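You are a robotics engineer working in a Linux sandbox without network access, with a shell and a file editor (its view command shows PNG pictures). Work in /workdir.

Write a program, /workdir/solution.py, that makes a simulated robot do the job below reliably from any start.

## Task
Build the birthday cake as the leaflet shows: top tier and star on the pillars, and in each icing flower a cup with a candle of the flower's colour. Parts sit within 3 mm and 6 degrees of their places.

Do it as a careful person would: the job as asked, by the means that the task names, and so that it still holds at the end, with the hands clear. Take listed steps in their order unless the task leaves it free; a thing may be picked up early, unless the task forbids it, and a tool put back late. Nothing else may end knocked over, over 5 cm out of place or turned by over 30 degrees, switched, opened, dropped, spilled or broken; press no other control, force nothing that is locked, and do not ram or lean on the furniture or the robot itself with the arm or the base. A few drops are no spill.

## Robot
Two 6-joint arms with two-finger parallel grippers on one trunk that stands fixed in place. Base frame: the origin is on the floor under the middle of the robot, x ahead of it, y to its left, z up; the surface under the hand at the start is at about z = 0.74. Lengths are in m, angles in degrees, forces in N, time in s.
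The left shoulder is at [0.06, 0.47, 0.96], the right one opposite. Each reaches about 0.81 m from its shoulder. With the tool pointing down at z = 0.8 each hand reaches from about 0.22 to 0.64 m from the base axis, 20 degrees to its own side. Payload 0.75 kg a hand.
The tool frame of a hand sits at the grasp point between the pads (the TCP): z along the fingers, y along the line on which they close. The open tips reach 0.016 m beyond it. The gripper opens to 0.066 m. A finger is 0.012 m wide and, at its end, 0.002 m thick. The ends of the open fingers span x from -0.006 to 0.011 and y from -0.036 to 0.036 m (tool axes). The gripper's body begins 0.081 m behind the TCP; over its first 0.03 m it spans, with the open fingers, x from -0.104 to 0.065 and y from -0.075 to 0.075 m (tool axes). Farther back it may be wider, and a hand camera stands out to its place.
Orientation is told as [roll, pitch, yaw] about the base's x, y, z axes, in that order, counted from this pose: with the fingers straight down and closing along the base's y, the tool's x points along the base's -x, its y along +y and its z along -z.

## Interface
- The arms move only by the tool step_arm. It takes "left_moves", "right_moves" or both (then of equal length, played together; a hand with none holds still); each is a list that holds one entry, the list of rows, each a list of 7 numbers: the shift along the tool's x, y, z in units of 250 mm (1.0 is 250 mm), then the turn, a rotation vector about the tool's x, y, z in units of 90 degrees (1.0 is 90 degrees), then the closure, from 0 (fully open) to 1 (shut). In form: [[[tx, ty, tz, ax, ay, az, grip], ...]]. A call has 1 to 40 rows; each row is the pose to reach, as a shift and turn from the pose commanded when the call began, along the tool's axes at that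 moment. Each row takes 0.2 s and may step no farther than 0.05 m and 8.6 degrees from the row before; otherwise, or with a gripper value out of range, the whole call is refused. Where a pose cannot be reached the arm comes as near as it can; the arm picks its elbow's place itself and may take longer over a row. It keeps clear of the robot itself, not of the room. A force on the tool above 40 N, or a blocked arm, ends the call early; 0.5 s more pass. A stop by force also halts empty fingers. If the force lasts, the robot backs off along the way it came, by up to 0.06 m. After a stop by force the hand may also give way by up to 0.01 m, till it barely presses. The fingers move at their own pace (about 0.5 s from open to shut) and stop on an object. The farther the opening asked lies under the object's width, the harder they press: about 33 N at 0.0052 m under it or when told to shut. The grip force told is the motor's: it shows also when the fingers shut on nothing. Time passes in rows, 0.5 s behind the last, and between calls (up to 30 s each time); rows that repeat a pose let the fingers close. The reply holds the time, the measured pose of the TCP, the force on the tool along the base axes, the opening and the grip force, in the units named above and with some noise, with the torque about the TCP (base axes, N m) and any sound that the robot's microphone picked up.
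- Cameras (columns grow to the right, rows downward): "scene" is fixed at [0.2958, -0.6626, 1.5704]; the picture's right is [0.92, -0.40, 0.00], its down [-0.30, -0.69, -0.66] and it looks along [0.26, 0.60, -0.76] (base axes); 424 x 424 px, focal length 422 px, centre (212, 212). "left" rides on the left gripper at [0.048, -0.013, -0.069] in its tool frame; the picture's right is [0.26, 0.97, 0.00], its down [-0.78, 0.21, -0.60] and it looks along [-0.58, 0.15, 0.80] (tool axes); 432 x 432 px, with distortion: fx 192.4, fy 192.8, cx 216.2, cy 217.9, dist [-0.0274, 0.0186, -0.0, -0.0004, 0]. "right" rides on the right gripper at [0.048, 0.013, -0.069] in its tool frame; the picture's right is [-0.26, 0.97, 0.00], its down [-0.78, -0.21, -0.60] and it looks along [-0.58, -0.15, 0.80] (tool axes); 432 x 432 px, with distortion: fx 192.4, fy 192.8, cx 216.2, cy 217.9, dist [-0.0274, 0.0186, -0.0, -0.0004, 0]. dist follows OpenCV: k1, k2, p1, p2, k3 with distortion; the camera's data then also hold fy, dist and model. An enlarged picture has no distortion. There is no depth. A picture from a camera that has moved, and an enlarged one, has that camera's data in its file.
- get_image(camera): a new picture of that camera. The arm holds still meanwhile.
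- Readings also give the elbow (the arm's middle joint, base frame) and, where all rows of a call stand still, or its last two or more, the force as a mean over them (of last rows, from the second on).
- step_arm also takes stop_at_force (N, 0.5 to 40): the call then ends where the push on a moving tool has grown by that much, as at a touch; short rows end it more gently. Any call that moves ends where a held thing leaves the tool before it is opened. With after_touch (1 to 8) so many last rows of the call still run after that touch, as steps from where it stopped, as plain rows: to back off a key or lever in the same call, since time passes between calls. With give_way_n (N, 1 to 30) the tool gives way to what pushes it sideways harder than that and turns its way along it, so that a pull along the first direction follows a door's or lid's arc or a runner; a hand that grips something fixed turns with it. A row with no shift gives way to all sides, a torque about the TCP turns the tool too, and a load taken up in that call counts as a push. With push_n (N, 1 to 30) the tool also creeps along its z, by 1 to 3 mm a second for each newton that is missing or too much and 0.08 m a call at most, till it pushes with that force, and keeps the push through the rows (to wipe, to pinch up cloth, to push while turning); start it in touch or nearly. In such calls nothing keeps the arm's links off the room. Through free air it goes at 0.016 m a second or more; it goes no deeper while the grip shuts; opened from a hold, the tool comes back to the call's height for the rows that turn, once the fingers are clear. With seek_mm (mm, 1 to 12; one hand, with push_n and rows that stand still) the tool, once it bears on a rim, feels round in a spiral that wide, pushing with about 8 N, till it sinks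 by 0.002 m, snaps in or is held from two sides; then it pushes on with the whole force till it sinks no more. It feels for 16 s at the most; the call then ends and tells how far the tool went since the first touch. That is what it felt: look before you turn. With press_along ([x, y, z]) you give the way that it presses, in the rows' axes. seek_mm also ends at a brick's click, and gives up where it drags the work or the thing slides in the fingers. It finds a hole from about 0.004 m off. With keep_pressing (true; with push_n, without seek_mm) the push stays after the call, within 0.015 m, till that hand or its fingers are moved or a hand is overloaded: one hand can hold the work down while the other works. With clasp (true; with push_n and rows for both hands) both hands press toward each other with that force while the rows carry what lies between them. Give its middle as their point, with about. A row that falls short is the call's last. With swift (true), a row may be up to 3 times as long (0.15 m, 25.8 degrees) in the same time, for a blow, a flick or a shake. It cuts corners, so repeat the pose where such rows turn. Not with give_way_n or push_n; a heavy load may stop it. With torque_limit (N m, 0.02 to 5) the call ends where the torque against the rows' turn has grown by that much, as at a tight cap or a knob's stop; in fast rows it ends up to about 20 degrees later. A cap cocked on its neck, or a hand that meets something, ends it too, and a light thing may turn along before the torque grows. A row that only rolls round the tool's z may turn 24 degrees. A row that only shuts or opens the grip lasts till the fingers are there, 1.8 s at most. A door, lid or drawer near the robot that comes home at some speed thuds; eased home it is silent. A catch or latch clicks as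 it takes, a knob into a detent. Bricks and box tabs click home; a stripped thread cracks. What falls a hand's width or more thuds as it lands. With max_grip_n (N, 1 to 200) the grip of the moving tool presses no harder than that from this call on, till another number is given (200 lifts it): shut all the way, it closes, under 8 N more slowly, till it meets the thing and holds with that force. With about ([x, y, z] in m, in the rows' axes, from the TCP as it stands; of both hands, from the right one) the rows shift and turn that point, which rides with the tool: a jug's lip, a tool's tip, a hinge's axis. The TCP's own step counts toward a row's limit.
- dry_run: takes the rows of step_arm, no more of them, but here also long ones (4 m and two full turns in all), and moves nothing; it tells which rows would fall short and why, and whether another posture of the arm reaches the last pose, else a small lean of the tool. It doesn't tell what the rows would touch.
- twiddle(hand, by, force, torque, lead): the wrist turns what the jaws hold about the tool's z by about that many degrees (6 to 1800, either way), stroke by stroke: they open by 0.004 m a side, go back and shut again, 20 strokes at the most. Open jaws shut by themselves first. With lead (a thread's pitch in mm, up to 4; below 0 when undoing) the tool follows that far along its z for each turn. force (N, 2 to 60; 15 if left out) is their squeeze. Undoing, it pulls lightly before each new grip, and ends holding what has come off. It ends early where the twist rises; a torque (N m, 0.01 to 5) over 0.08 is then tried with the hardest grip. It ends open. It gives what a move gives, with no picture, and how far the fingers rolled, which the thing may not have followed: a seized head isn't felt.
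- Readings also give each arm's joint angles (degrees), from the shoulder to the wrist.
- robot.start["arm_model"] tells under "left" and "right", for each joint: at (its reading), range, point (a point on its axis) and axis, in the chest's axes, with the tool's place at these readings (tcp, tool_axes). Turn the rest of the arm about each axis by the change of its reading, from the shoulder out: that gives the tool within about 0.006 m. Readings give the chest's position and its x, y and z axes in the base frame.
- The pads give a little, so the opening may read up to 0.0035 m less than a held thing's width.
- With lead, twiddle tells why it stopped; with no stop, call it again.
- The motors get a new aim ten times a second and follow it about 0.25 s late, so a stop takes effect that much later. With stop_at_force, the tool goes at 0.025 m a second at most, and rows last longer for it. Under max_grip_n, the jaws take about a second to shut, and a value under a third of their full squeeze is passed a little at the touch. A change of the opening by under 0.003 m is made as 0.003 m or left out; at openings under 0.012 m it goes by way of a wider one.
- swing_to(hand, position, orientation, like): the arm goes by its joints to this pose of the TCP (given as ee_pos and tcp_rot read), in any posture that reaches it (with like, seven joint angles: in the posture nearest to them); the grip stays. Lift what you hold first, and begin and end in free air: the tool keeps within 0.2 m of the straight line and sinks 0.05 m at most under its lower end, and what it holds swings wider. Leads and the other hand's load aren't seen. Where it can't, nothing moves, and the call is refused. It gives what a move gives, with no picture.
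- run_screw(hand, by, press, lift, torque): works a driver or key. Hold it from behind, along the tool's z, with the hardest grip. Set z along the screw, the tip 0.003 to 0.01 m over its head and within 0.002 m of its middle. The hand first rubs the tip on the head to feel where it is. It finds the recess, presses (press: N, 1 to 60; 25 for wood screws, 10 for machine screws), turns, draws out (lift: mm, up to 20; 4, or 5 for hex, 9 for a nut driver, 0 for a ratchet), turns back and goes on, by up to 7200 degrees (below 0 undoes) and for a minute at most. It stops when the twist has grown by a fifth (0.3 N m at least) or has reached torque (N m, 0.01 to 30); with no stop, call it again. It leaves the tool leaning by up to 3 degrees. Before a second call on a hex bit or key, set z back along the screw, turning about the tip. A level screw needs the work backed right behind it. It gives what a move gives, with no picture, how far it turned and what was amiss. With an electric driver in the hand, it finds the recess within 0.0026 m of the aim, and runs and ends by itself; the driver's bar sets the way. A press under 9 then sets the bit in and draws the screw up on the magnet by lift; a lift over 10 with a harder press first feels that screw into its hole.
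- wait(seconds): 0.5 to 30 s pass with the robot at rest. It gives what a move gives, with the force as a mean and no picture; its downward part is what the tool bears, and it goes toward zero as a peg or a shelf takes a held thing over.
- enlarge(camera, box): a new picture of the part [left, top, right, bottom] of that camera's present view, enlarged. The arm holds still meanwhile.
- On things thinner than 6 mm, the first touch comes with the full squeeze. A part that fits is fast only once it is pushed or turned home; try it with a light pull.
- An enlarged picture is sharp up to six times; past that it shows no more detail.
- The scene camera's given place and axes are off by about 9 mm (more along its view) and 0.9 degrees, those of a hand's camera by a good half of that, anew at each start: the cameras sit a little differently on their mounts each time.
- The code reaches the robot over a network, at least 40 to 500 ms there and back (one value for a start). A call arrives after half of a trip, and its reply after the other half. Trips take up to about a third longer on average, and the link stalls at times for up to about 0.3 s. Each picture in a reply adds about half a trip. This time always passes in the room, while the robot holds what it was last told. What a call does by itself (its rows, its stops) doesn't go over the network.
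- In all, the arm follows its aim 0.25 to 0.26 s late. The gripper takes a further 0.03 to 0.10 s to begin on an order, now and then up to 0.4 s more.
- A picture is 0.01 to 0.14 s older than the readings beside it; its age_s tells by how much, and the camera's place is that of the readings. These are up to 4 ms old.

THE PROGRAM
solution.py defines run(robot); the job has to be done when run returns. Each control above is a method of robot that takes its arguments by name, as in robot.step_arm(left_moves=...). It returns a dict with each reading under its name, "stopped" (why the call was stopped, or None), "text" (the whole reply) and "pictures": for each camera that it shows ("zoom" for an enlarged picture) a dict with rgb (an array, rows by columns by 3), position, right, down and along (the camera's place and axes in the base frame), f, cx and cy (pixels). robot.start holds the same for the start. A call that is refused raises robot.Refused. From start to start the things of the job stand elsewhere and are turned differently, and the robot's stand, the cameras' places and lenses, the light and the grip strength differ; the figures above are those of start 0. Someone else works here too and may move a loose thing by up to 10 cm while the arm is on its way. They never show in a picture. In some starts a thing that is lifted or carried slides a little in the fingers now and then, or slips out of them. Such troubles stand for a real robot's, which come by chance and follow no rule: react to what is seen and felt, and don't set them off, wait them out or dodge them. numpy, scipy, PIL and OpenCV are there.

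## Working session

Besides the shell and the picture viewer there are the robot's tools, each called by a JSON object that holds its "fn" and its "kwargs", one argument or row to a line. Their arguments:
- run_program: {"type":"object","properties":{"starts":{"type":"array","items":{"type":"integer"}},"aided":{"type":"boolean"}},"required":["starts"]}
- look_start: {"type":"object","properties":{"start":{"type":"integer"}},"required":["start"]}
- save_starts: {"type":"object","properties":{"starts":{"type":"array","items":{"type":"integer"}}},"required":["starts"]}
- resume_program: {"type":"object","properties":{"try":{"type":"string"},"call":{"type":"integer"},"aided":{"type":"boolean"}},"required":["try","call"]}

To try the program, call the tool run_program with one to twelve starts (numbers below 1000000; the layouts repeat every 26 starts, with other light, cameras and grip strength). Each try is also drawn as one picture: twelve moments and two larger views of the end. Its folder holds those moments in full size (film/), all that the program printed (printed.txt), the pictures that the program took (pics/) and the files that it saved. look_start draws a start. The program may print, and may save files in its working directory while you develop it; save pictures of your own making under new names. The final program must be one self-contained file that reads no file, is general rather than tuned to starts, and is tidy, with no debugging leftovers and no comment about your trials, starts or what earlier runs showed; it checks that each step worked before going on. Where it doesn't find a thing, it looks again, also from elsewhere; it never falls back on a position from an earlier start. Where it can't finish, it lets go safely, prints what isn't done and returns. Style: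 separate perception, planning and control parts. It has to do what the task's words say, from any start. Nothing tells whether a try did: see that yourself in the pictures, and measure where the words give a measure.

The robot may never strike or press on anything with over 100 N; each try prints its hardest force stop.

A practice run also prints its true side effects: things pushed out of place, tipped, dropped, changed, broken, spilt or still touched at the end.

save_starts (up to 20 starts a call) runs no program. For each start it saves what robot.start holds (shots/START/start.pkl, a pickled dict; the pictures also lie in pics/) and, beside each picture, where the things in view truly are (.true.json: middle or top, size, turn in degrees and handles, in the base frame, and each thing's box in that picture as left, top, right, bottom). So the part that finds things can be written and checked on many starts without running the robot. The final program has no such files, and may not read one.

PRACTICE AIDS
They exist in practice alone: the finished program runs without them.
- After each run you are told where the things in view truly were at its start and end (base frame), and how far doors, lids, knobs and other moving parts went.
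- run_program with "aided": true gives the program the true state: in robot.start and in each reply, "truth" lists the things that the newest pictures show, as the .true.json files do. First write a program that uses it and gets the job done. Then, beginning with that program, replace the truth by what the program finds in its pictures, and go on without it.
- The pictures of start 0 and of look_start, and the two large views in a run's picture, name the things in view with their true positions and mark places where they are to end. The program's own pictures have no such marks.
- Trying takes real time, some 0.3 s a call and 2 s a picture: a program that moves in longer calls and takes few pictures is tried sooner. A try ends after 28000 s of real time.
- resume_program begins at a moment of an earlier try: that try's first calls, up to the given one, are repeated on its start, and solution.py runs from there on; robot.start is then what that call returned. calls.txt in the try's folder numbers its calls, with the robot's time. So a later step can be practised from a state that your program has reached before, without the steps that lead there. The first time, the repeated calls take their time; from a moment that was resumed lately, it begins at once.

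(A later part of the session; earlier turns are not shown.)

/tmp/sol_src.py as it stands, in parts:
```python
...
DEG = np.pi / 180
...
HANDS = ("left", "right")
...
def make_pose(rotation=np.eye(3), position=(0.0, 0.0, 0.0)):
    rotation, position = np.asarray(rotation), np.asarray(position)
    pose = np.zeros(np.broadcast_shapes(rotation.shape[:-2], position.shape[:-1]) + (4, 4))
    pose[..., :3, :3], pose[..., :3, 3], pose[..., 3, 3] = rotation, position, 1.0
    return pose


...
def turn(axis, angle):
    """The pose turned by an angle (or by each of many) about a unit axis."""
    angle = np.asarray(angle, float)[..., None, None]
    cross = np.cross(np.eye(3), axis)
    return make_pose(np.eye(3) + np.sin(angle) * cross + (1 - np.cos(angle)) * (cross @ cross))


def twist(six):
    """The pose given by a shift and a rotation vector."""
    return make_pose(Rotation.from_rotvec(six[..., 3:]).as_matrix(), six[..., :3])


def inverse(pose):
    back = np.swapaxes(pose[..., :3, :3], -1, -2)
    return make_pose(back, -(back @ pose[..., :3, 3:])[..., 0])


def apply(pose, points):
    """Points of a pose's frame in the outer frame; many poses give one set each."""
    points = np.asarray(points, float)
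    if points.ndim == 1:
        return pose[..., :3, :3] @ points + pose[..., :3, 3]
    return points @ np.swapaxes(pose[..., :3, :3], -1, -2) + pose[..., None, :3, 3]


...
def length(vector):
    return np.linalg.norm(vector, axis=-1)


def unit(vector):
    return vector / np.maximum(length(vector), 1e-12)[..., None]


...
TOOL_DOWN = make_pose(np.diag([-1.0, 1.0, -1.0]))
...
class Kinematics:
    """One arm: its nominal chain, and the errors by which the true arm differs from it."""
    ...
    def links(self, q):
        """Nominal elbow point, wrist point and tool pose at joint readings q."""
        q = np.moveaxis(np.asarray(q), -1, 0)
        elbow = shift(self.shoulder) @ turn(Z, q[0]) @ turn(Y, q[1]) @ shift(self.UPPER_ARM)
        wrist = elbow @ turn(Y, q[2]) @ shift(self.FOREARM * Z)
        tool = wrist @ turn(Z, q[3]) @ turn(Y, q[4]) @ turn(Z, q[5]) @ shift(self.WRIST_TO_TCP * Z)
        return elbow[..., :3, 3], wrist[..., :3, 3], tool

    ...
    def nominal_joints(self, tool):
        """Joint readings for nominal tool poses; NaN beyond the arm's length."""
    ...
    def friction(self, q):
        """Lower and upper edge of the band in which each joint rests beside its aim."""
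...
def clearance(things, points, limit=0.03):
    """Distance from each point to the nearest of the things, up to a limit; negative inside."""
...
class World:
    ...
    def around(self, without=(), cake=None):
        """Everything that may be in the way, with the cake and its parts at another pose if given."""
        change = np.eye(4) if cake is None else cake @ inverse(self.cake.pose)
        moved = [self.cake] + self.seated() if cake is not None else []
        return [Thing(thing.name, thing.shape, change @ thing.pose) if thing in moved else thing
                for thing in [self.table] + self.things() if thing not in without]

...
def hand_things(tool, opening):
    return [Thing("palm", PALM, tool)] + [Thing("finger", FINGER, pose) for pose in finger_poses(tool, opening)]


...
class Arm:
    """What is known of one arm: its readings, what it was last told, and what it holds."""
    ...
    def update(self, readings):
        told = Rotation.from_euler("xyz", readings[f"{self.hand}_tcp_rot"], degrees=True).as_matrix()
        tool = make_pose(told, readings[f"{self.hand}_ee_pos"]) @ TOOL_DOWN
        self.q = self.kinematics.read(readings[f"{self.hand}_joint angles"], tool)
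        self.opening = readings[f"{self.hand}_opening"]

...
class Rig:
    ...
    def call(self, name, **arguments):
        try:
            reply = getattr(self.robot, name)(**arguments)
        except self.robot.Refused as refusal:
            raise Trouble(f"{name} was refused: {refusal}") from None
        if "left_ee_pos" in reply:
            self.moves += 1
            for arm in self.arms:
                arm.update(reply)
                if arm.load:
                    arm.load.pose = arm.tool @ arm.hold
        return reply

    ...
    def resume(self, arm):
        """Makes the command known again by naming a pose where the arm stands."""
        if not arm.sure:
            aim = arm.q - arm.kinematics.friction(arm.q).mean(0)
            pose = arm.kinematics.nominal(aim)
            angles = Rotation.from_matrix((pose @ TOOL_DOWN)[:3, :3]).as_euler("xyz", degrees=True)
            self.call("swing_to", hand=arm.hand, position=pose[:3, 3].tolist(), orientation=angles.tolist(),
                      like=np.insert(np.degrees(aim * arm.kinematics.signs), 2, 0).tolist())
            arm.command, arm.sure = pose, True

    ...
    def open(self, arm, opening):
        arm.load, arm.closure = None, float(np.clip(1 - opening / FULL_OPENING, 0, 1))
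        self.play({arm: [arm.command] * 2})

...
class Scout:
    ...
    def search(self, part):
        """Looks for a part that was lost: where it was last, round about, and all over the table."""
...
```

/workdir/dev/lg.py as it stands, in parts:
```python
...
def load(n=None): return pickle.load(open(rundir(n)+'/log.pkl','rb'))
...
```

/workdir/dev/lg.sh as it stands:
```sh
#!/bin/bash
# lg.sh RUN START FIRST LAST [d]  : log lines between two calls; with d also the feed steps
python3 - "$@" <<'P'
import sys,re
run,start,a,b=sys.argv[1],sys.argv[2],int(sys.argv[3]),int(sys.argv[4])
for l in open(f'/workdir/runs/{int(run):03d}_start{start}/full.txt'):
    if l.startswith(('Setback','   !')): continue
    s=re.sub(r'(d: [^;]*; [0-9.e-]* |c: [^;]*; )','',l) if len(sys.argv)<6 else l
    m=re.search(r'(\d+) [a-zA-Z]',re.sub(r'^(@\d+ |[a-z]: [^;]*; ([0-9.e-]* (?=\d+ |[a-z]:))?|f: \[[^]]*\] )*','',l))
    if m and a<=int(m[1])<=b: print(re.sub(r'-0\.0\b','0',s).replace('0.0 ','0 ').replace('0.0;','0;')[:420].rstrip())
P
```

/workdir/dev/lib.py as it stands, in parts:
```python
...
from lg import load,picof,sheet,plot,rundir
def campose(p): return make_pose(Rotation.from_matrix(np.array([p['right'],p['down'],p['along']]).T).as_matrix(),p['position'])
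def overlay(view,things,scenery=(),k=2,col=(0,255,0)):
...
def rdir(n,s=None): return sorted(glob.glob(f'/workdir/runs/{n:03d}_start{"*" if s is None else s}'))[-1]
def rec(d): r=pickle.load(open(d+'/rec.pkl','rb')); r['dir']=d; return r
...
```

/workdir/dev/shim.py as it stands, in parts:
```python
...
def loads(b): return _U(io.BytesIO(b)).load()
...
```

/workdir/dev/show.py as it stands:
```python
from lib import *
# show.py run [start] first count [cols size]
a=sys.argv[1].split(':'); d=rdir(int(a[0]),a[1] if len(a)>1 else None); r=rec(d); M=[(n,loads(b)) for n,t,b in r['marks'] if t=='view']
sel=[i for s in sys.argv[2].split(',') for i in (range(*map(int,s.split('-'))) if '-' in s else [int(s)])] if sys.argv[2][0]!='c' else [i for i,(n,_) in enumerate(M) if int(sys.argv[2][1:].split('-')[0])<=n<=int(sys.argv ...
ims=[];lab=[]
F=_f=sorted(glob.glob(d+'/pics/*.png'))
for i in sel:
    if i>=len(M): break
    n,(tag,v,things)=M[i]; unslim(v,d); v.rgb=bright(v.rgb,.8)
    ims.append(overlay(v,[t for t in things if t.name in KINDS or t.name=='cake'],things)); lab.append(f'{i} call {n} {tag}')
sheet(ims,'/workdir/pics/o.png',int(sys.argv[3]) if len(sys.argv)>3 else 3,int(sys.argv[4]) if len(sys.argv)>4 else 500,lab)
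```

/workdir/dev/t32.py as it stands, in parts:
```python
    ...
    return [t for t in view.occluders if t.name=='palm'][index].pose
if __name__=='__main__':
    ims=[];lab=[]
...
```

View /workdir/pics/o.png

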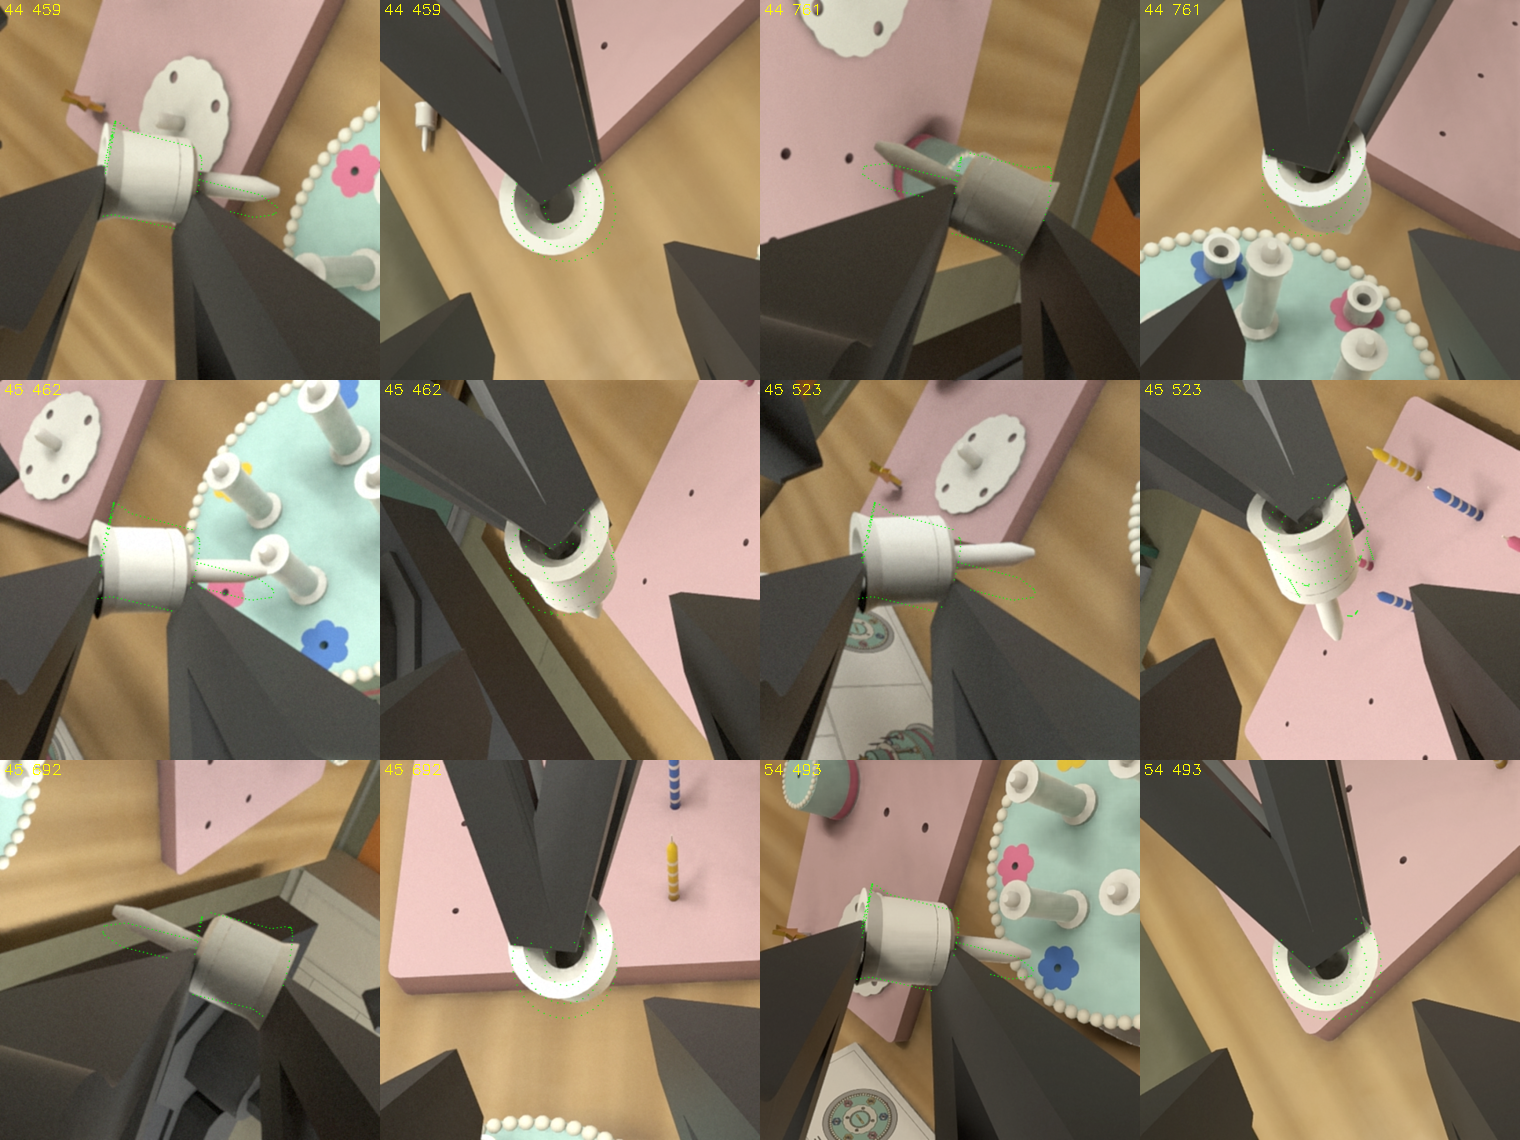

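```bash
cd /workdir; python3 - <<'E'
import re,glob
for d in sorted(glob.glob('runs/030_*')):
    out=[]
    for l in open(d+'/full.txt'):
        m=re.search(r'(\d+) (slid|confirm \[\S*\]) (\S+) (\S+) (\S+) / (\S+) (\S+) (\S+);',l)
        if m:
            v=[float(x) for x in m.groups()[2:]]
            if sum(x*x for x in v[:3])**.5>4 or (m[2]=='slid' and sum(x*x for x in v[3:])**.5>7): out.append(f'{m[1]} {m[2]} {" ".join(f"{x:.0f}" for x in v)}')
    print(d[-2:],'; '.join(out))
E
```

```text
41 522 slid -0 -3 -0 -18 4 1
42 596 slid -3 -0 3 -0 0 0
43 1107 confirm [0.91/175] 0 -0 -10 0 -1 -0; 1250 slid 1 -2 3 -1 -0 0
44 642 slid -6 2 -0 5 10 0; 778 slid 2 -4 2 -12 -5 0
45 359 slid 3 -0 -0 1 -9 1; 403 slid 1 -1 -1 -7 -2 0; 479 slid 3 -2 -1 -7 -11 1; 544 slid 3 -10 1 1 2 0; 713 slid -1 -4 4 -6 2 0; 817 confirm [0.81/32] 5 1 -0 -1 0 1; 991 confirm [0.29/125] 2 2 -4 0 -0 -0; 1115 slid 8 -6 -0 -2 -4 0; 1164 slid 10 -8 -2 -1 -3 0; 1179 confirm [0.85/142] 3 -0 -6 0 0 -1; 1225 slid 3 -1 -4 -2 -6 0; 1229 slid 6 -1 -2 -2 -7 0
53 
54 648 slid 0 -5 -1 -17 -1 1; 705 slid 0 1 1 7 -6 0
57 411 slid 9 1 2 2 -35 0; 581 confirm [0.94/153] 3 5 -1 -0 2 8
```

```bash
cd /workdir; dev/lg.sh 30 41 815 832 d | cut -c1-300;  dev/lg.sh 30 41 900 970 d | grep -v "slid\|meas"| cut -c1-300; dev/lg.sh 30 54 360 369 d | cut -c1-300; dev/lg.sh 30 43 450 480 d | grep -v "slid\|meas" | cut -c1-330; dev/lg.sh 30 43 845 856 d | grep -v "slid\|meas" | cut -c1-330
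```

```text
818 measure [0.84/409] -0.8 0 -0.1 / -0.5 -2.3 0.1; [0.07/10] -0.2 0.5 0 / 0 0 -0.1; [0.84/257] 0.3 0 -0.1 / 0 -0.1 0;
818 sits -0.4 -0.1 -0.1; 2.38 0.24
@818 818 TRANSFER left candle 546.2 186.5 775.3; pink candle 357.3 -11.6 825.3; 0.17 0
823 confirm [0.94/126] -0.1 -1.0 0.4 / 0 0.1 0;
d: 0.2 0 7.7; 0 d: 0.6 -0.9 7.7; 3.78 d: 2.9 -1.6 7.7; 7.60 828 blocked candle 2.8 -1.6 7.6 / -0.2 -0.1 0.5;
830 SETBACK a candle could not be taken
c: -0.4 -0.1 2.4; d: 0.5 0 11.9; 0 d: -0.9 1.0 4.6; 0 d: 0.6 -1.4 2.8; 0 d: -0.5 -0.9 0.6; 0 d: -0.7 -0.6 1.0; 1.05 d: -0.1 -0.2 0.9; 1.99 d: 0.4 -0.3 -0.1; 1.52 901 in -1.14 0.4 -0.3 -1.1 / 0.3 0.9 -0.2;
905 sits 0.2 -0.1 -0.3; 0.18 0
@905 905 TRANSFER left candle 546.3 251.4 775.2; blue candle 468.6 14.9 825.1; 0.17 0
910 confirm [0.89/49] -1.1 -0.4 0.2 / 0.3 -0.1 0;
d: 2.2 -1.4 14.4; 5.47 913 blocked candle 2.1 -1.3 14.4 / -0.4 -1.0 0.2;
915 SETBACK a candle could not be taken
f: [0.88/200] c: 1.3 15.7 5.3; @922 922 TRANSFER left candle 481.2 251.1 775.0; blue candle 468.6 14.9 825.1; 0.18 0
927 confirm [0.94/126] -0.3 1.0 0 / -0.2 0 0;
d: 1.4 -0.9 8.7; 0 d: 2.0 -1.0 8.0; 3.39 d: 1.9 0.7 7.6; 6.89 932 blocked candle 1.7 0.7 7.5 / -0.1 -1.5 0.8;
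934 SETBACK a candle could not be taken
f: [0.89/204] c: 1.5 15.9 5.0; @940 940 TRANSFER left candle 545.3 251.0 775.1; blue candle 373.0 -76.1 825.1; 0.18 0
945 confirm [0.94/125] -0.2 -0.8 0.2 / 0.2 0 0;
d: 0.1 -0.2 7.2; 0 d: 2.2 1.3 5.7; 1.67 d: 1.6 -0.7 5.6; 4.36 950 blocked candle 1.6 -0.7 5.6 / -0.1 0 0;
952 SETBACK a candle could not be taken
f: [0.87/201] c: 1.7 15.8 5.3; @958 958 TRANSFER left candle 545.2 251.2 775.1; blue candle 468.6 14.9 825.1; 0.18 0
964 confirm [0.80/35] 0 0.3 0.7 / -0.7 1.0 11.9;
d: -1.0 0.9 4.8; 0 d: -1.0 1.1 1.3; 0 d: 1.2 -1.0 0; 0 970 gripped candle 0.7 -1.1 0.3 / -0.2 -0.4 0.1; 0.0047
360 confirm [0.91/121] -0.5 -0.6 -1.3 / 0 0 0.1;
d: 0 -0.7 12.5; 0 d: 0.4 -0.2 6.3; 0 d: 0.9 0 3.7; 0 d: 2.9 0 3.4; 1.62 d: 1.7 0 4.1; 4.46 367 blocked cup 1.6 0 4.0 / -0.3 -0.3 0.2;
369 SETBACK a cup could not be taken
451 aligned -0.3 -0.6 -1.3 / -0.2 -0.3 0.9;
454 SETBACK the cup did not go in
@454 454 TRANSFER right cup 567.0 -157.7 859.3; cup 564.2 -159.7 822.1; 0.22 0
462 aligned -1.8 -0.7 -0.5 / 0.1 0.4 0.3;
d: 0.5 0.1 1.7; 0 d: -1.1 0.2 -6.0; 0 d: 0.8 0.7 13.8; 3.70 d: 0.7 0.1 8.4; 0.74 d: 0.5 0.2 3.2; 0 d: 0.5 0.3 1.7; 0.05122 d: 0.1 0.1 -0.9; 0 469 in -1.92 0.1 0 -1.9 / 0.6 -0.1 0.5;
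473 sits 0.2 -0.5 -0.7; 0.21 0
@473 473 TRANSFER left cup 522.1 321.1 746.5; HAND 422.9 -10.9 1022.7; 0.61 1
478 confirm [0.91/109] 0.3 -0.7 -0.2 / 0.1 0 -0.2;
851 aligned 0.7 2.2 -0.4 / 0.5 -0.2 -0.1;
854 SETBACK the tier did not go in
@854 854 TRANSFER right tier 490.4 -78.5 944.7; tier 490.9 -79.0 875.7; 0.13 0
```

```bash
cd /workdir/dev; cat t24.py; python3 t24.py 30 left 820 829 41; python3 t24.py 30 right 457 466 43;  python3 t24.py 30 right 186 196 41
```

```text
from lib import *
import sys
d=rdir(int(sys.argv[1]),sys.argv[5] if len(sys.argv)>5 else None); r=rec(d); hand=sys.argv[2]; a,b=int(sys.argv[3]),int(sys.argv[4])
n0,_,blob=[m for m in r['marks'] if m[1]=='move' and m[0]<=a][-1]; job=loads(blob); arm=job.rig.arms[hand=='right']
np.set_printoptions(precision=2,suppress=True,linewidth=200)
for n in range(n0,b):
    l=r['log'][n]
    if l['name']!='step_arm' : 
        if l['name']=='swing_to': print(n+1,'swing')
        continue
    mv=l['args'].get(hand+'_moves')
    if not mv: continue
    row=np.array(mv[0][-1][:6])*np.repeat([.25,np.pi/2],3); before=arm.q; arm.command=arm.command@twist(row); arm.update(l['reply'])
    lo,hi=arm.band(arm.q); l0,h0=arm.kinematics.friction(arm.q)
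    if n>=a: print(n+1,len(mv[0]),'moved',(arm.q-before)/DEG,'off',(arm.q-arm.aim)/DEG,'band123',lo[:3]/DEG,hi[:3]/DEG,'F',l['reply'][hand+'_force'])
    arm.learn_band(arm.q-before)
print('q',arm.q/DEG,'nominal band',l0/DEG,h0/DEG)
821 swing
822 18 moved [ 15.48  26.36 -28.98  19.19  18.49 140.31] off [-0.23 -0.43  1.22 -0.21 -0.65 -0.16] band123 [-0.16  0.35 -0.01] [0.13 3.03 0.73] F [-20.6, 4.6, 4.5]
824 1 moved [ 0.03  1.14 -0.68 -0.06 -0.33  0.88] off [-0.12 -0.24  0.85  0.09 -0.07  0.21] band123 [-0.16  0.18 -0.12] [0.13 3.04 0.85] F [-11.3, 2.3, 3.3]
825 1 moved [-0.01  0.48  0.24 -0.13 -0.53  0.63] off [-0.04 -0.46  0.36  0.13 -0.26  0.39] band123 [-0.16 -0.16 -0.12] [0.13 3.04 0.85] F [1.8, -0.6, 3.0]
826 2 moved [-0.04  1.21 -0.56  0.02 -0.19 -0.09] off [ 0.11 -0.46  1.1   0.21 -0.36  0.48] band123 [-0.16 -0.4  -0.12] [0.13 3.04 0.85] F [-12.2, 4.3, 5.8]
827 1 moved [-0.05  0.03  0.01 -0.21 -0.2  -0.01] off [-0.02 -1.    1.44  0.   -0.49  0.23] band123 [-0.16 -0.45 -0.12] [0.13 3.04 1.05] F [-12.9, 3.3, 7.5]
828 1 moved [ 0.03  0.38 -0.7  -0.19  0.01  0.  ] off [-0.21 -1.04  0.78 -0.21 -0.42 -0.2 ] band123 [-0.16 -0.89 -0.12] [0.13 3.05 1.36] F [-19.7, 3.4, 11.5]
829 2 moved [ 0.03  0.06 -0.08 -0.1   0.05  0.01] off [-0.18 -0.98  0.7  -0.3  -0.37 -0.19] band123 [-0.2  -1.01 -0.12] [0.13 3.05 1.13] F [-17.5, 3.8, 9.5]
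q [-13.11  62.15  54.73 -56.01  79.98 118.4 ] nominal band [-0.13  0.37 -0.17  0.12 -0.22 -0.2 ] [0.13 3.05 0.73 0.46 0.28 0.2 ]
455 swing
459 1 moved [-0.01 -0.6   2.49  0.16 -2.01 -0.4 ] off [ 0.13  3.88  0.7  -0.74 -0.12 -0.05] band123 [-0.17  0.03 -0.38] [0.37 4.33 1.37] F [29.2, 9.0, -3.9]
460 3 moved [-0.    0.49  0.02  0.26 -0.13 -0.22] off [ 0.04  1.42  1.64 -0.53 -0.61 -0.21] band123 [-0.17  0.03 -0.38] [0.37 4.16 1.37] F [-21.5, -7.8, 2.9]
463 1 moved [-0.01  0.75 -0.9   0.05 -0.04 -0.08] off [ 0.14  1.34  1.89 -0.42 -0.95 -0.45] band123 [-0.17  0.59 -0.38] [0.37 4.17 1.59] F [-26.3, -8.4, 1.4]
464 2 moved [ 0.02  0.13  1.32  0.31 -1.08 -1.01] off [ 0.06  2.12  0.66 -0.39 -0.58 -0.2 ] band123 [-0.17  0.89 -0.38] [0.37 4.16 1.83] F [15.1, 4.7, 1.8]
465 2 moved [-0.07  1.09 -1.99  0.    1.1   0.4 ] off [ 0.34  1.59  1.34 -0.21 -0.49 -0.28] band123 [-0.17  1.39  0.04] [0.37 4.18 1.83] F [-27.8, -7.5, 2.1]
466 2 moved [-0.01  0.18  0.61 -0.02 -0.69 -0.78] off [ 0.38  1.91 -0.04 -0.51  0.14  0.28] band123 [-0.17  1.47  0.04] [0.37 4.18 1.63] F [6.1, 1.4, 4.9]
q [17.9  57.01 48.65 42.97 77.02 79.65] nominal band [-0.13  0.38 -0.17 -0.43 -0.22 -0.2 ] [ 0.13  3.07  0.73 -0.09  0.28  0.2 ]
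170 swing
184 swing
190 1 moved [ 0.06  1.2  -0.98  0.17 -0.47 -0.41] off [ 0.09  1.2   1.13 -0.53  0.15 -0.29] band123 [-0.13  0.31 -0.2 ] [0.13 3.11 1.18] F [-13.9, -7.6, 2.1]
191 1 moved [-0.01  0.01  1.78  0.14 -1.18 -1.07] off [ 0.16  1.04  1.23 -0.49 -0.61 -0.93] band123 [-0.13  0.66 -0.2 ] [0.13 3.1  1.16] F [6.6, 3.9, 3.9]
194 1 moved [ 0.    0.75 -1.28 -0.01  0.53  0.6 ] off [ 0.24  1.01  1.4  -0.37 -0.54 -0.83] band123 [-0.13  0.66 -0.2 ] [0.16 3.12 1.22] F [-21.4, -11.5, 1.5]
195 1 moved [-0.04  0.33 -0.6   0.04  0.18  0.14] off [ 0.25  1.14  1.1  -0.31 -0.45 -0.76] band123 [-0.13  0.8  -0.2 ] [0.22 3.12 1.36] F [-21.6, -10.6, 1.1]
196 1 moved [-0.1  -0.    0.46 -0.03  0.01 -0.13] off [ 0.18  1.92  0.43 -0.4  -0.26 -0.57] band123 [-0.13  0.94 -0.2 ] [0.24 3.12 1.26] F [9.3, 4.7, 0.7]
q [27.64 53.39 52.48 53.09 76.78 83.03] nominal band [-0.13  0.37 -0.17 -0.47 -0.22 -0.2 ] [ 0.13  3.03  0.73 -0.13  0.28  0.2 ]
```

```bash
cd /workdir/dev; cat > t33.py <<'E'
from lib import *
def moves(d):
    r=rec(d); st=r['start']; arms={h:Arm(h,{**st,'pictures':{h:None}}) for h in HANDS}; out={h:[] for h in HANDS}; known={h:False for h in HANDS}
    for n,l in enumerate(r['log']):
        rep=l.get('reply')
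        if not rep or 'left_ee_pos' not in rep: continue
        for h,a in arms.items():
            before,aim0=a.q,a.aim; a.update(rep)
            if l['name']=='swing_to' and l['args']['hand']==h:
                a.command=make_pose(Rotation.from_euler('xyz',l['args']['orientation'],degrees=True).as_matrix(),l['args']['position'])@TOOL_DOWN; known[h]=True
                out[h].append((n+1,0,a.q,a.q-before,a.aim-aim0,a.aim-aim0,a.q-a.aim,rep[h+'_opening'],np.array(rep[h+'_force'])))
            mv=l['args'].get(h+'_moves')
            if mv:
                P=a.command@twist(np.array(mv[0])[:,:6]*np.repeat([.25,np.pi/2],3)); prev=a.kinematics.nominal_joints(P[-2]) if len(P)>1 else aim0; a.command=P[-1]
                if rep['stopped']: known[h]=False
                if known[h]: out[h].append((n+1,len(P),a.q,a.q-before,a.aim-aim0,a.aim-prev,a.q-a.aim,rep[h+'_opening'],np.array(rep[h+'_force'])))
    return {h:[np.array(x) for x in zip(*o)] for h,o in out.items()},arms
if __name__=='__main__':
    D={}
    for d in sorted(glob.glob('/workdir/runs/030_*')):
        o,arms=moves(d)
        for h in HANDS: D[d[-2:],h]=o[h]
    pickle.dump(D,open('/tmp/moves.pkl','wb'))
E
python3 t33.py; cat > t34.py <<'E'
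from lib import *
D=pickle.load(open('/tmp/moves.pkl','rb')); np.set_printoptions(precision=2)
def torques(K,q):
    elbow,wrist,tool=K.links(q); out=apply(turn(Z,q[:,0]),X); fore=unit(wrist-elbow); z=tool[:,:3,2]
    hand=z*.1
    t2=((7.4*(elbow-K.shoulder)+12.3*(wrist-K.shoulder)+9*hand)*out).sum(1); t3=((12.3*(wrist-elbow)+9*hand)*out).sum(1)
    ax5=unit(np.cross(fore,z)); t4=(np.cross(9*hand,-Z)*fore).sum(1); t5=(np.cross(9*hand,-Z)*ax5).sum(1)
    return np.c_[0*t2,t2,t3,t4,t5,0*t2]
if __name__=='__main__':
  for j in range(6):
    print('joint',j+1)
    for (s,h),(n,rows,q,moved,dA,dLast,off,op,F) in list(D.items())[:10 if j in(1,2) else 4]:
        K=Kinematics(h); T=torques(K,q)[:,j]; sg=np.sign(dLast[:,j]); ok=(np.abs(moved[:,j])>.25*DEG)&(np.sign(moved[:,j])==sg)&(np.abs(dLast[:,j])>.05*DEG)&(rows>0)
        A=np.c_[np.ones(len(T)),T,-sg,-sg*np.abs(T)][ok]; y=off[ok,j]/DEG; w=np.ones(len(y))
        for _ in range(8): c=np.linalg.lstsq(A*w[:,None],y*w,rcond=None)[0]; e=y-A@c; w=1/np.sqrt(1+(e/.15)**2)
        lo,hi=K.friction(q)[:,:,j]; e0=(y-np.where(sg>0,lo,hi)[ok]/DEG)
        print(' ',s,h[0],ok.sum(),c,'res',np.percentile(np.abs(e),[50,90]),'old',np.percentile(np.abs(e0),[50,90]))
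E
python3 t34.py
```

```text
joint 1
  41 l 144 [-0.01  0.    0.21  0.  ] res [0.06 0.2 ] old [0.09 0.24]
  41 r 138 [0.02 0.   0.19 0.  ] res [0.09 0.84] old [0.1 0.9]
  42 l 145 [0.01 0.   0.17 0.  ] res [0.05 0.14] old [0.06 0.16]
  42 r 151 [0.01 0.   0.2  0.  ] res [0.06 0.3 ] old [0.08 0.38]
joint 2
  41 l 288 [0.06 0.18 0.46 0.09] res [0.13 0.36] old [0.14 0.4 ]
  41 r 314 [0.34 0.14 0.47 0.09] res [0.11 0.35] old [0.14 0.36]
  42 l 305 [0.24 0.16 0.58 0.08] res [0.09 0.26] old [0.11 0.31]
  42 r 299 [0.1  0.18 0.56 0.08] res [0.08 0.22] old [0.1  0.26]
  43 l 293 [-0.09  0.19  0.46  0.09] res [0.13 0.31] old [0.14 0.33]
  43 r 383 [0.26 0.15 0.45 0.09] res [0.13 0.4 ] old [0.15 0.42]
  44 l 351 [0.14 0.17 0.53 0.09] res [0.09 0.22] old [0.12 0.29]
  44 r 311 [0.23 0.16 0.55 0.09] res [0.08 0.24] old [0.1  0.28]
  45 l 326 [0.15 0.17 0.51 0.08] res [0.11 0.26] old [0.12 0.28]
  45 r 534 [0.18 0.16 0.44 0.09] res [0.1  0.26] old [0.12 0.32]
joint 3
  41 l 316 [0.11 0.07 0.27 0.04] res [0.19 0.61] old [0.2  0.66]
  41 r 328 [ 0.02  0.12  0.49 -0.02] res [0.21 0.52] old [0.22 0.55]
  42 l 338 [ 0.06  0.08  0.56 -0.  ] res [0.17 0.43] old [0.2  0.48]
  42 r 314 [ 0.22  0.03  0.51 -0.01] res [0.12 0.31] old [0.13 0.34]
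  43 l 304 [ 0.41 -0.01  0.37  0.04] res [0.23 0.56] old [0.22 0.58]
  43 r 417 [-0.01  0.11  0.35  0.05] res [0.23 0.6 ] old [0.23 0.62]
  44 l 354 [-0.04  0.13  0.36  0.04] res [0.16 0.38] old [0.18 0.46]
  44 r 331 [-0.08  0.12  0.24  0.07] res [0.15 0.35] old [0.16 0.41]
  45 l 334 [ 0.01  0.09  0.57 -0.04] res [0.16 0.46] old [0.16 0.5 ]
  45 r 531 [-0.06  0.14  0.52  0.01] res [0.14 0.4 ] old [0.18 0.45]
joint 4
  41 l 205 [-0.03  0.59  0.23 -0.03] res [0.14 0.35] old [0.15 0.38]
  41 r 178 [ 0.03  0.54  0.26 -0.07] res [0.17 0.44] old [0.16 0.51]
  42 l 234 [-0.02  0.58  0.25 -0.05] res [0.16 0.49] old [0.15 0.6 ]
  42 r 178 [ 0.02  0.54  0.28 -0.13] res [0.14 0.37] old [0.15 0.4 ]
joint 5
  41 l 307 [0.01 0.31 0.26 0.01] res [0.18 0.41] old [0.18 0.45]
  41 r 292 [-0.    0.26  0.21 -0.03] res [0.18 0.43] old [0.19 0.49]
  42 l 304 [ 0.04  0.24  0.21 -0.02] res [0.14 0.35] old [0.15 0.36]
  42 r 277 [-0.    0.23  0.25  0.02] res [0.12 0.26] old [0.13 0.32]
joint 6
  41 l 282 [0.02 0.   0.19 0.  ] res [0.18 0.45] old [0.18 0.44]
  41 r 280 [-0.01  0.    0.24  0.  ] res [0.15 0.42] old [0.15 0.45]
  42 l 312 [0.05 0.   0.2  0.  ] res [0.16 0.43] old [0.16 0.43]
  42 r 274 [-0.03  0.    0.25  0.  ] res [0.15 0.35] old [0.15 0.36]
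```

```bash
cd /workdir/dev; cat > t35.py <<'E'
from lib import *
def state(run,start,call):
    d=rdir(run,start); r=rec(d); n0,_,blob=[m for m in r['marks'] if m[1]=='move' and m[0]<=call][-1]; job=loads(blob)
    rep=[l['reply'] for l in r['log'][:call] if 'left_ee_pos' in l.get('reply',{})][-1]
    for a in job.rig.arms: a.update(rep)
    return job,r,rep
if __name__=='__main__':
  for s,c in ((41,828),(41,913),(41,932),(41,950),(42,943),(42,963),(43,1072),(44,1100),(44,1119),(54,367)):
    job,r,rep=state(30,s,c); a=job.rig.arms[0]; T=a.tool; W=job.world
    part=min(W.loose,key=lambda p:length(p.centre-T[:3,3])); loc=inverse(T)@part.pose
    pts=np.vstack([apply(t.pose,t.shape.corners) for t in hand_things(T,a.opening)]); near=sorted((clearance([t],pts,.1).min(),t.name) for t in W.around([part]))[:2]
    print(s,c,'tilt',round(np.degrees(np.arccos(-T[2,2]))),'xup',round(T[2,0],2),'top in tool',apply(loc,.06*Z)*1000,'open',a.opening,[(round(x*1000),n) for x,n in near],rep['left_force'])
E
python3 t35.py; python3 show.py 30:41 c823-823 2 500
```

```text
41 828 tilt 55 xup -0.82 top in tool [-6.592 -3.546 -0.151] open 0.0139 [(7, 'candle'), (20, 'candle')] [-19.7, 3.4, 11.5]
41 913 tilt 55 xup 0.82 top in tool [9.185 1.511 3.492] open 0.0146 [(8, 'candle'), (26, 'table')] [5.7, 0.5, 7.3]
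41 932 tilt 55 xup -0.82 top in tool [-6.57   0.506 -1.107] open 0.0146 [(12, 'candle'), (19, 'board')] [10.7, -9.7, 10.0]
41 950 tilt 60 xup -0.87 top in tool [-2.533 -1.781  3.884] open 0.0146 [(10, 'candle'), (18, 'board')] [15.5, 0.3, 1.9]
42 943 tilt 60 xup -0.86 top in tool [-4.215 -1.7    4.322] open 0.0138 [(8, 'candle'), (16, 'board')] [20.0, -4.6, 3.3]
42 963 tilt 56 xup 0.83 top in tool [10.264  1.127  4.025] open 0.0139 [(8, 'candle'), (21, 'table')] [12.7, -3.5, 6.6]
43 1072 tilt 56 xup 0.83 top in tool [9.372 0.051 3.513] open 0.0145 [(10, 'candle'), (16, 'board')] [8.4, -2.1, 6.3]
44 1100 tilt 55 xup 0.82 top in tool [10.405  1.493  3.309] open 0.0144 [(8, 'candle'), (23, 'table')] [17.4, 0.2, 11.4]
44 1119 tilt 60 xup -0.87 top in tool [-2.675 -1.195  1.865] open 0.0148 [(11, 'candle'), (15, 'board')] [14.7, -0.1, 10.9]
54 367 tilt 33 xup 0.42 top in tool [-42.369  -0.867 -10.546] open 0.024 [(1, 'table'), (3, 'board')] [19.9, -2.0, -3.8]
```

View /workdir/pics/o.png

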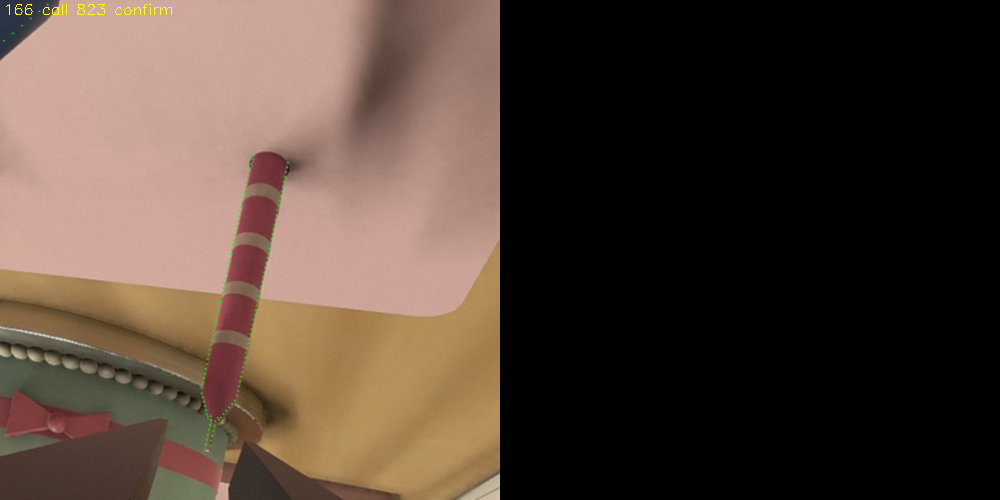

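```bash
cd /workdir; ls; wc -l src/*.py; cat dev/build.sh; cat dev/x8.py; cat dev/shim.py
```

```text
dev
mont.py
pics
runs
shots
solution.py
src
start0
   206 src/a_geometry.py
   420 src/b_models.py
   210 src/c_fitting.py
   313 src/d_finding.py
   166 src/f_planning.py
   380 src/g_moves.py
   257 src/h_control.py
   313 src/i_scout.py
   152 src/j_handling.py
   118 src/k_job.py
  2535 total
#!/bin/bash
cd /workdir; cat src/[a-z]_*.py dev/shim.py dev/$1 > solution.py; python3 -c "import ast;ast.parse(open('/workdir/solution.py').read())"
def main(robot):
    job=Job(robot); setjob(job); job.build(); job.finish()
    print('# setbacks',job.setbacks,'undone',[str(p) for p in job.world.places if not p.part])
run=dev(main)


# ---- dev shim
import pickle,time,traceback,io,sys
np.set_printoptions(precision=3,suppress=True,linewidth=200)
class Rec:
    def __init__(s,robot): s.r=robot; s.start=robot.start; s.Refused=robot.Refused; s.log=[]; s.n=0; s.truth=list(robot.start.get('truth',[])); s.t=0; s.real=0; s.marks=[]
    def __getattr__(s,name):
        def f(**k):
            t=time.time()
            try: r=getattr(s.r,name)(**k)
            except s.Refused as e: s.log.append(dict(name=name,args=k,refused=str(e))); raise
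            s.real+=time.time()-t; s.t=r.get('t',s.t)
            if r.get('pictures'): s.n+=1
            if r.get('truth'): s.truth=r['truth']
            small={**r,'pictures':{c:{**p,'rgb':s.n} for c,p in r.get('pictures',{}).items()}}
            if r.get('stopped') or 'sound' in r.get('text','') or 'hear' in r.get('text',''): print('   !',len(s.log)+1,name,r.get('stopped'),[l for l in r['text'].split('\n') if 'left_' not in l and 'right_' not in l and 'chest' not in l][1:])
            s.log.append(dict(name=name,args=k,reply=small,dt=time.time()-t)); return r
        return f
_NAMED={id(v):k for k,v in list(globals().items()) if isinstance(v,Shape)}; _NAMED.update({id(v):'KINDS:'+k for k,v in KINDS.items()})
class _P(pickle.Pickler):
    def persistent_id(s,o):
        if id(o) in _NAMED: return _NAMED[id(o)]
        if isinstance(o,np.ndarray) and o.shape==(432,432,3): return 'BLANK'
        if isinstance(o,type) and globals().get(o.__name__) is o: return o.__name__
        if type(o).__name__ in('Rec','Replay'): return 'REC'
class _U(pickle.Unpickler):
    def persistent_load(s,k): return np.zeros((432,432,3),np.uint8) if k=='BLANK' else KINDS[k[6:]] if k.startswith('KINDS:') else globals().get(k,STAND)
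def dumps(o): b=io.BytesIO(); _P(b).dump(o); return b.getvalue()
def loads(b): return _U(io.BytesIO(b)).load()
REC=None
def mark(tag,o=None): REC.marks.append((len(REC.log),tag,dumps(o)))
def dev(main):
    def run(robot):
        global REC
        REC=Rec(robot); t=time.time(); c=time.process_time(); out=sys.stdout; sys.stdout=buf=io.StringIO()
        try: main(REC)
        except Exception: print(traceback.format_exc()[-1500:])
        sys.stdout=out; open('full.txt','w').write(buf.getvalue()); print(''.join(l for l in buf.getvalue().splitlines(True) if l.startswith(('#','   !','Traceback')) or 'Error' in l)[-700:])
        print(f'calls {len(REC.log)} pics {REC.n} sim {REC.t:.0f} real {time.time()-t:.0f} in calls {REC.real:.0f}')
        pickle.dump(dict(start={**robot.start,'pictures':{c:{**p,'rgb':0} for c,p in robot.start.get('pictures',{}).items()}},log=REC.log,marks=REC.marks),open('rec.pkl','wb'))
    return run
def resumed(robot,d,tag,index=0):
    r=pickle.load(open(f'/workdir/runs/{d}/rec.pkl','rb')); job=loads([m for m in r['marks'] if m[1]==tag][index][2]); job.rig.robot=robot
    setjob(job); return job,r
def alltruth(r):
    out=[]
    for l in [r['start']]+[l.get('reply',{}) for l in r['log']]:
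        for t in l.get('truth',[]) or []:
            if not any(o['name']==t['name'] and np.linalg.norm(np.subtract(o['centre'],t['centre']))<.004 for o in out): out.append(t)
    return out
def truthframe(job,T):
    c=[t for t in T if 'iced' in t['name']][0]; P=job.world.cake.pose; yaw=yaw_of(P)+wrap(c['yaw']*DEG-yaw_of(P),np.pi)
    return P@inverse(planar(*c['centre'][:2],CAKE_TOP,yaw))
def slim(v):
    import copy
    w=copy.copy(v); w.rgb=w.smooth=None; return w
def LOG(tag,*a,extra=()):
    if REC is None: return
    out=[]
    for x in a:
        if isinstance(x,View): mark('view',(tag,slim(x),[Thing(t.name,t.shape,t.pose) for t in JOB.world.things()+list(extra)+[r.load for r in JOB.rig.arms if r.load]]))
        elif isinstance(x,Guess): out.append(f'[{x.score:.2f}/{x.seen:.0f}]')
        elif isinstance(x,np.ndarray) and x.shape==(6,) and not tag.startswith('down'): out.append(' '.join(f'{v:.1f}' for v in x[:3]/MM)+' / '+' '.join(f'{v:.1f}' for v in x[3:]/DEG)+';')
        elif isinstance(x,np.ndarray): out.append(' '.join(f'{v:.1f}' for v in x.ravel())+';')
        elif isinstance(x,float): out.append(f'{x:.4g}' if abs(x)<.1 else f'{x:.2f}')
        else: out.append(str(x))
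    if tag.startswith('  '): print(tag.strip()[0]+':',*out,end=' ')
    elif out: print(len(REC.log),tag,*out)
def setjob(j):
    global JOB; JOB=j
_picture=Rig.picture
def _pic(self,*a,**k):
    v=_picture(self,*a,**k); v.n=REC.n; return v
Rig.picture=_pic
def CHECKPOINT(tag):
    if REC is not None: mark(tag,JOB); print(f'@{len(REC.log)}',end=' ')
```

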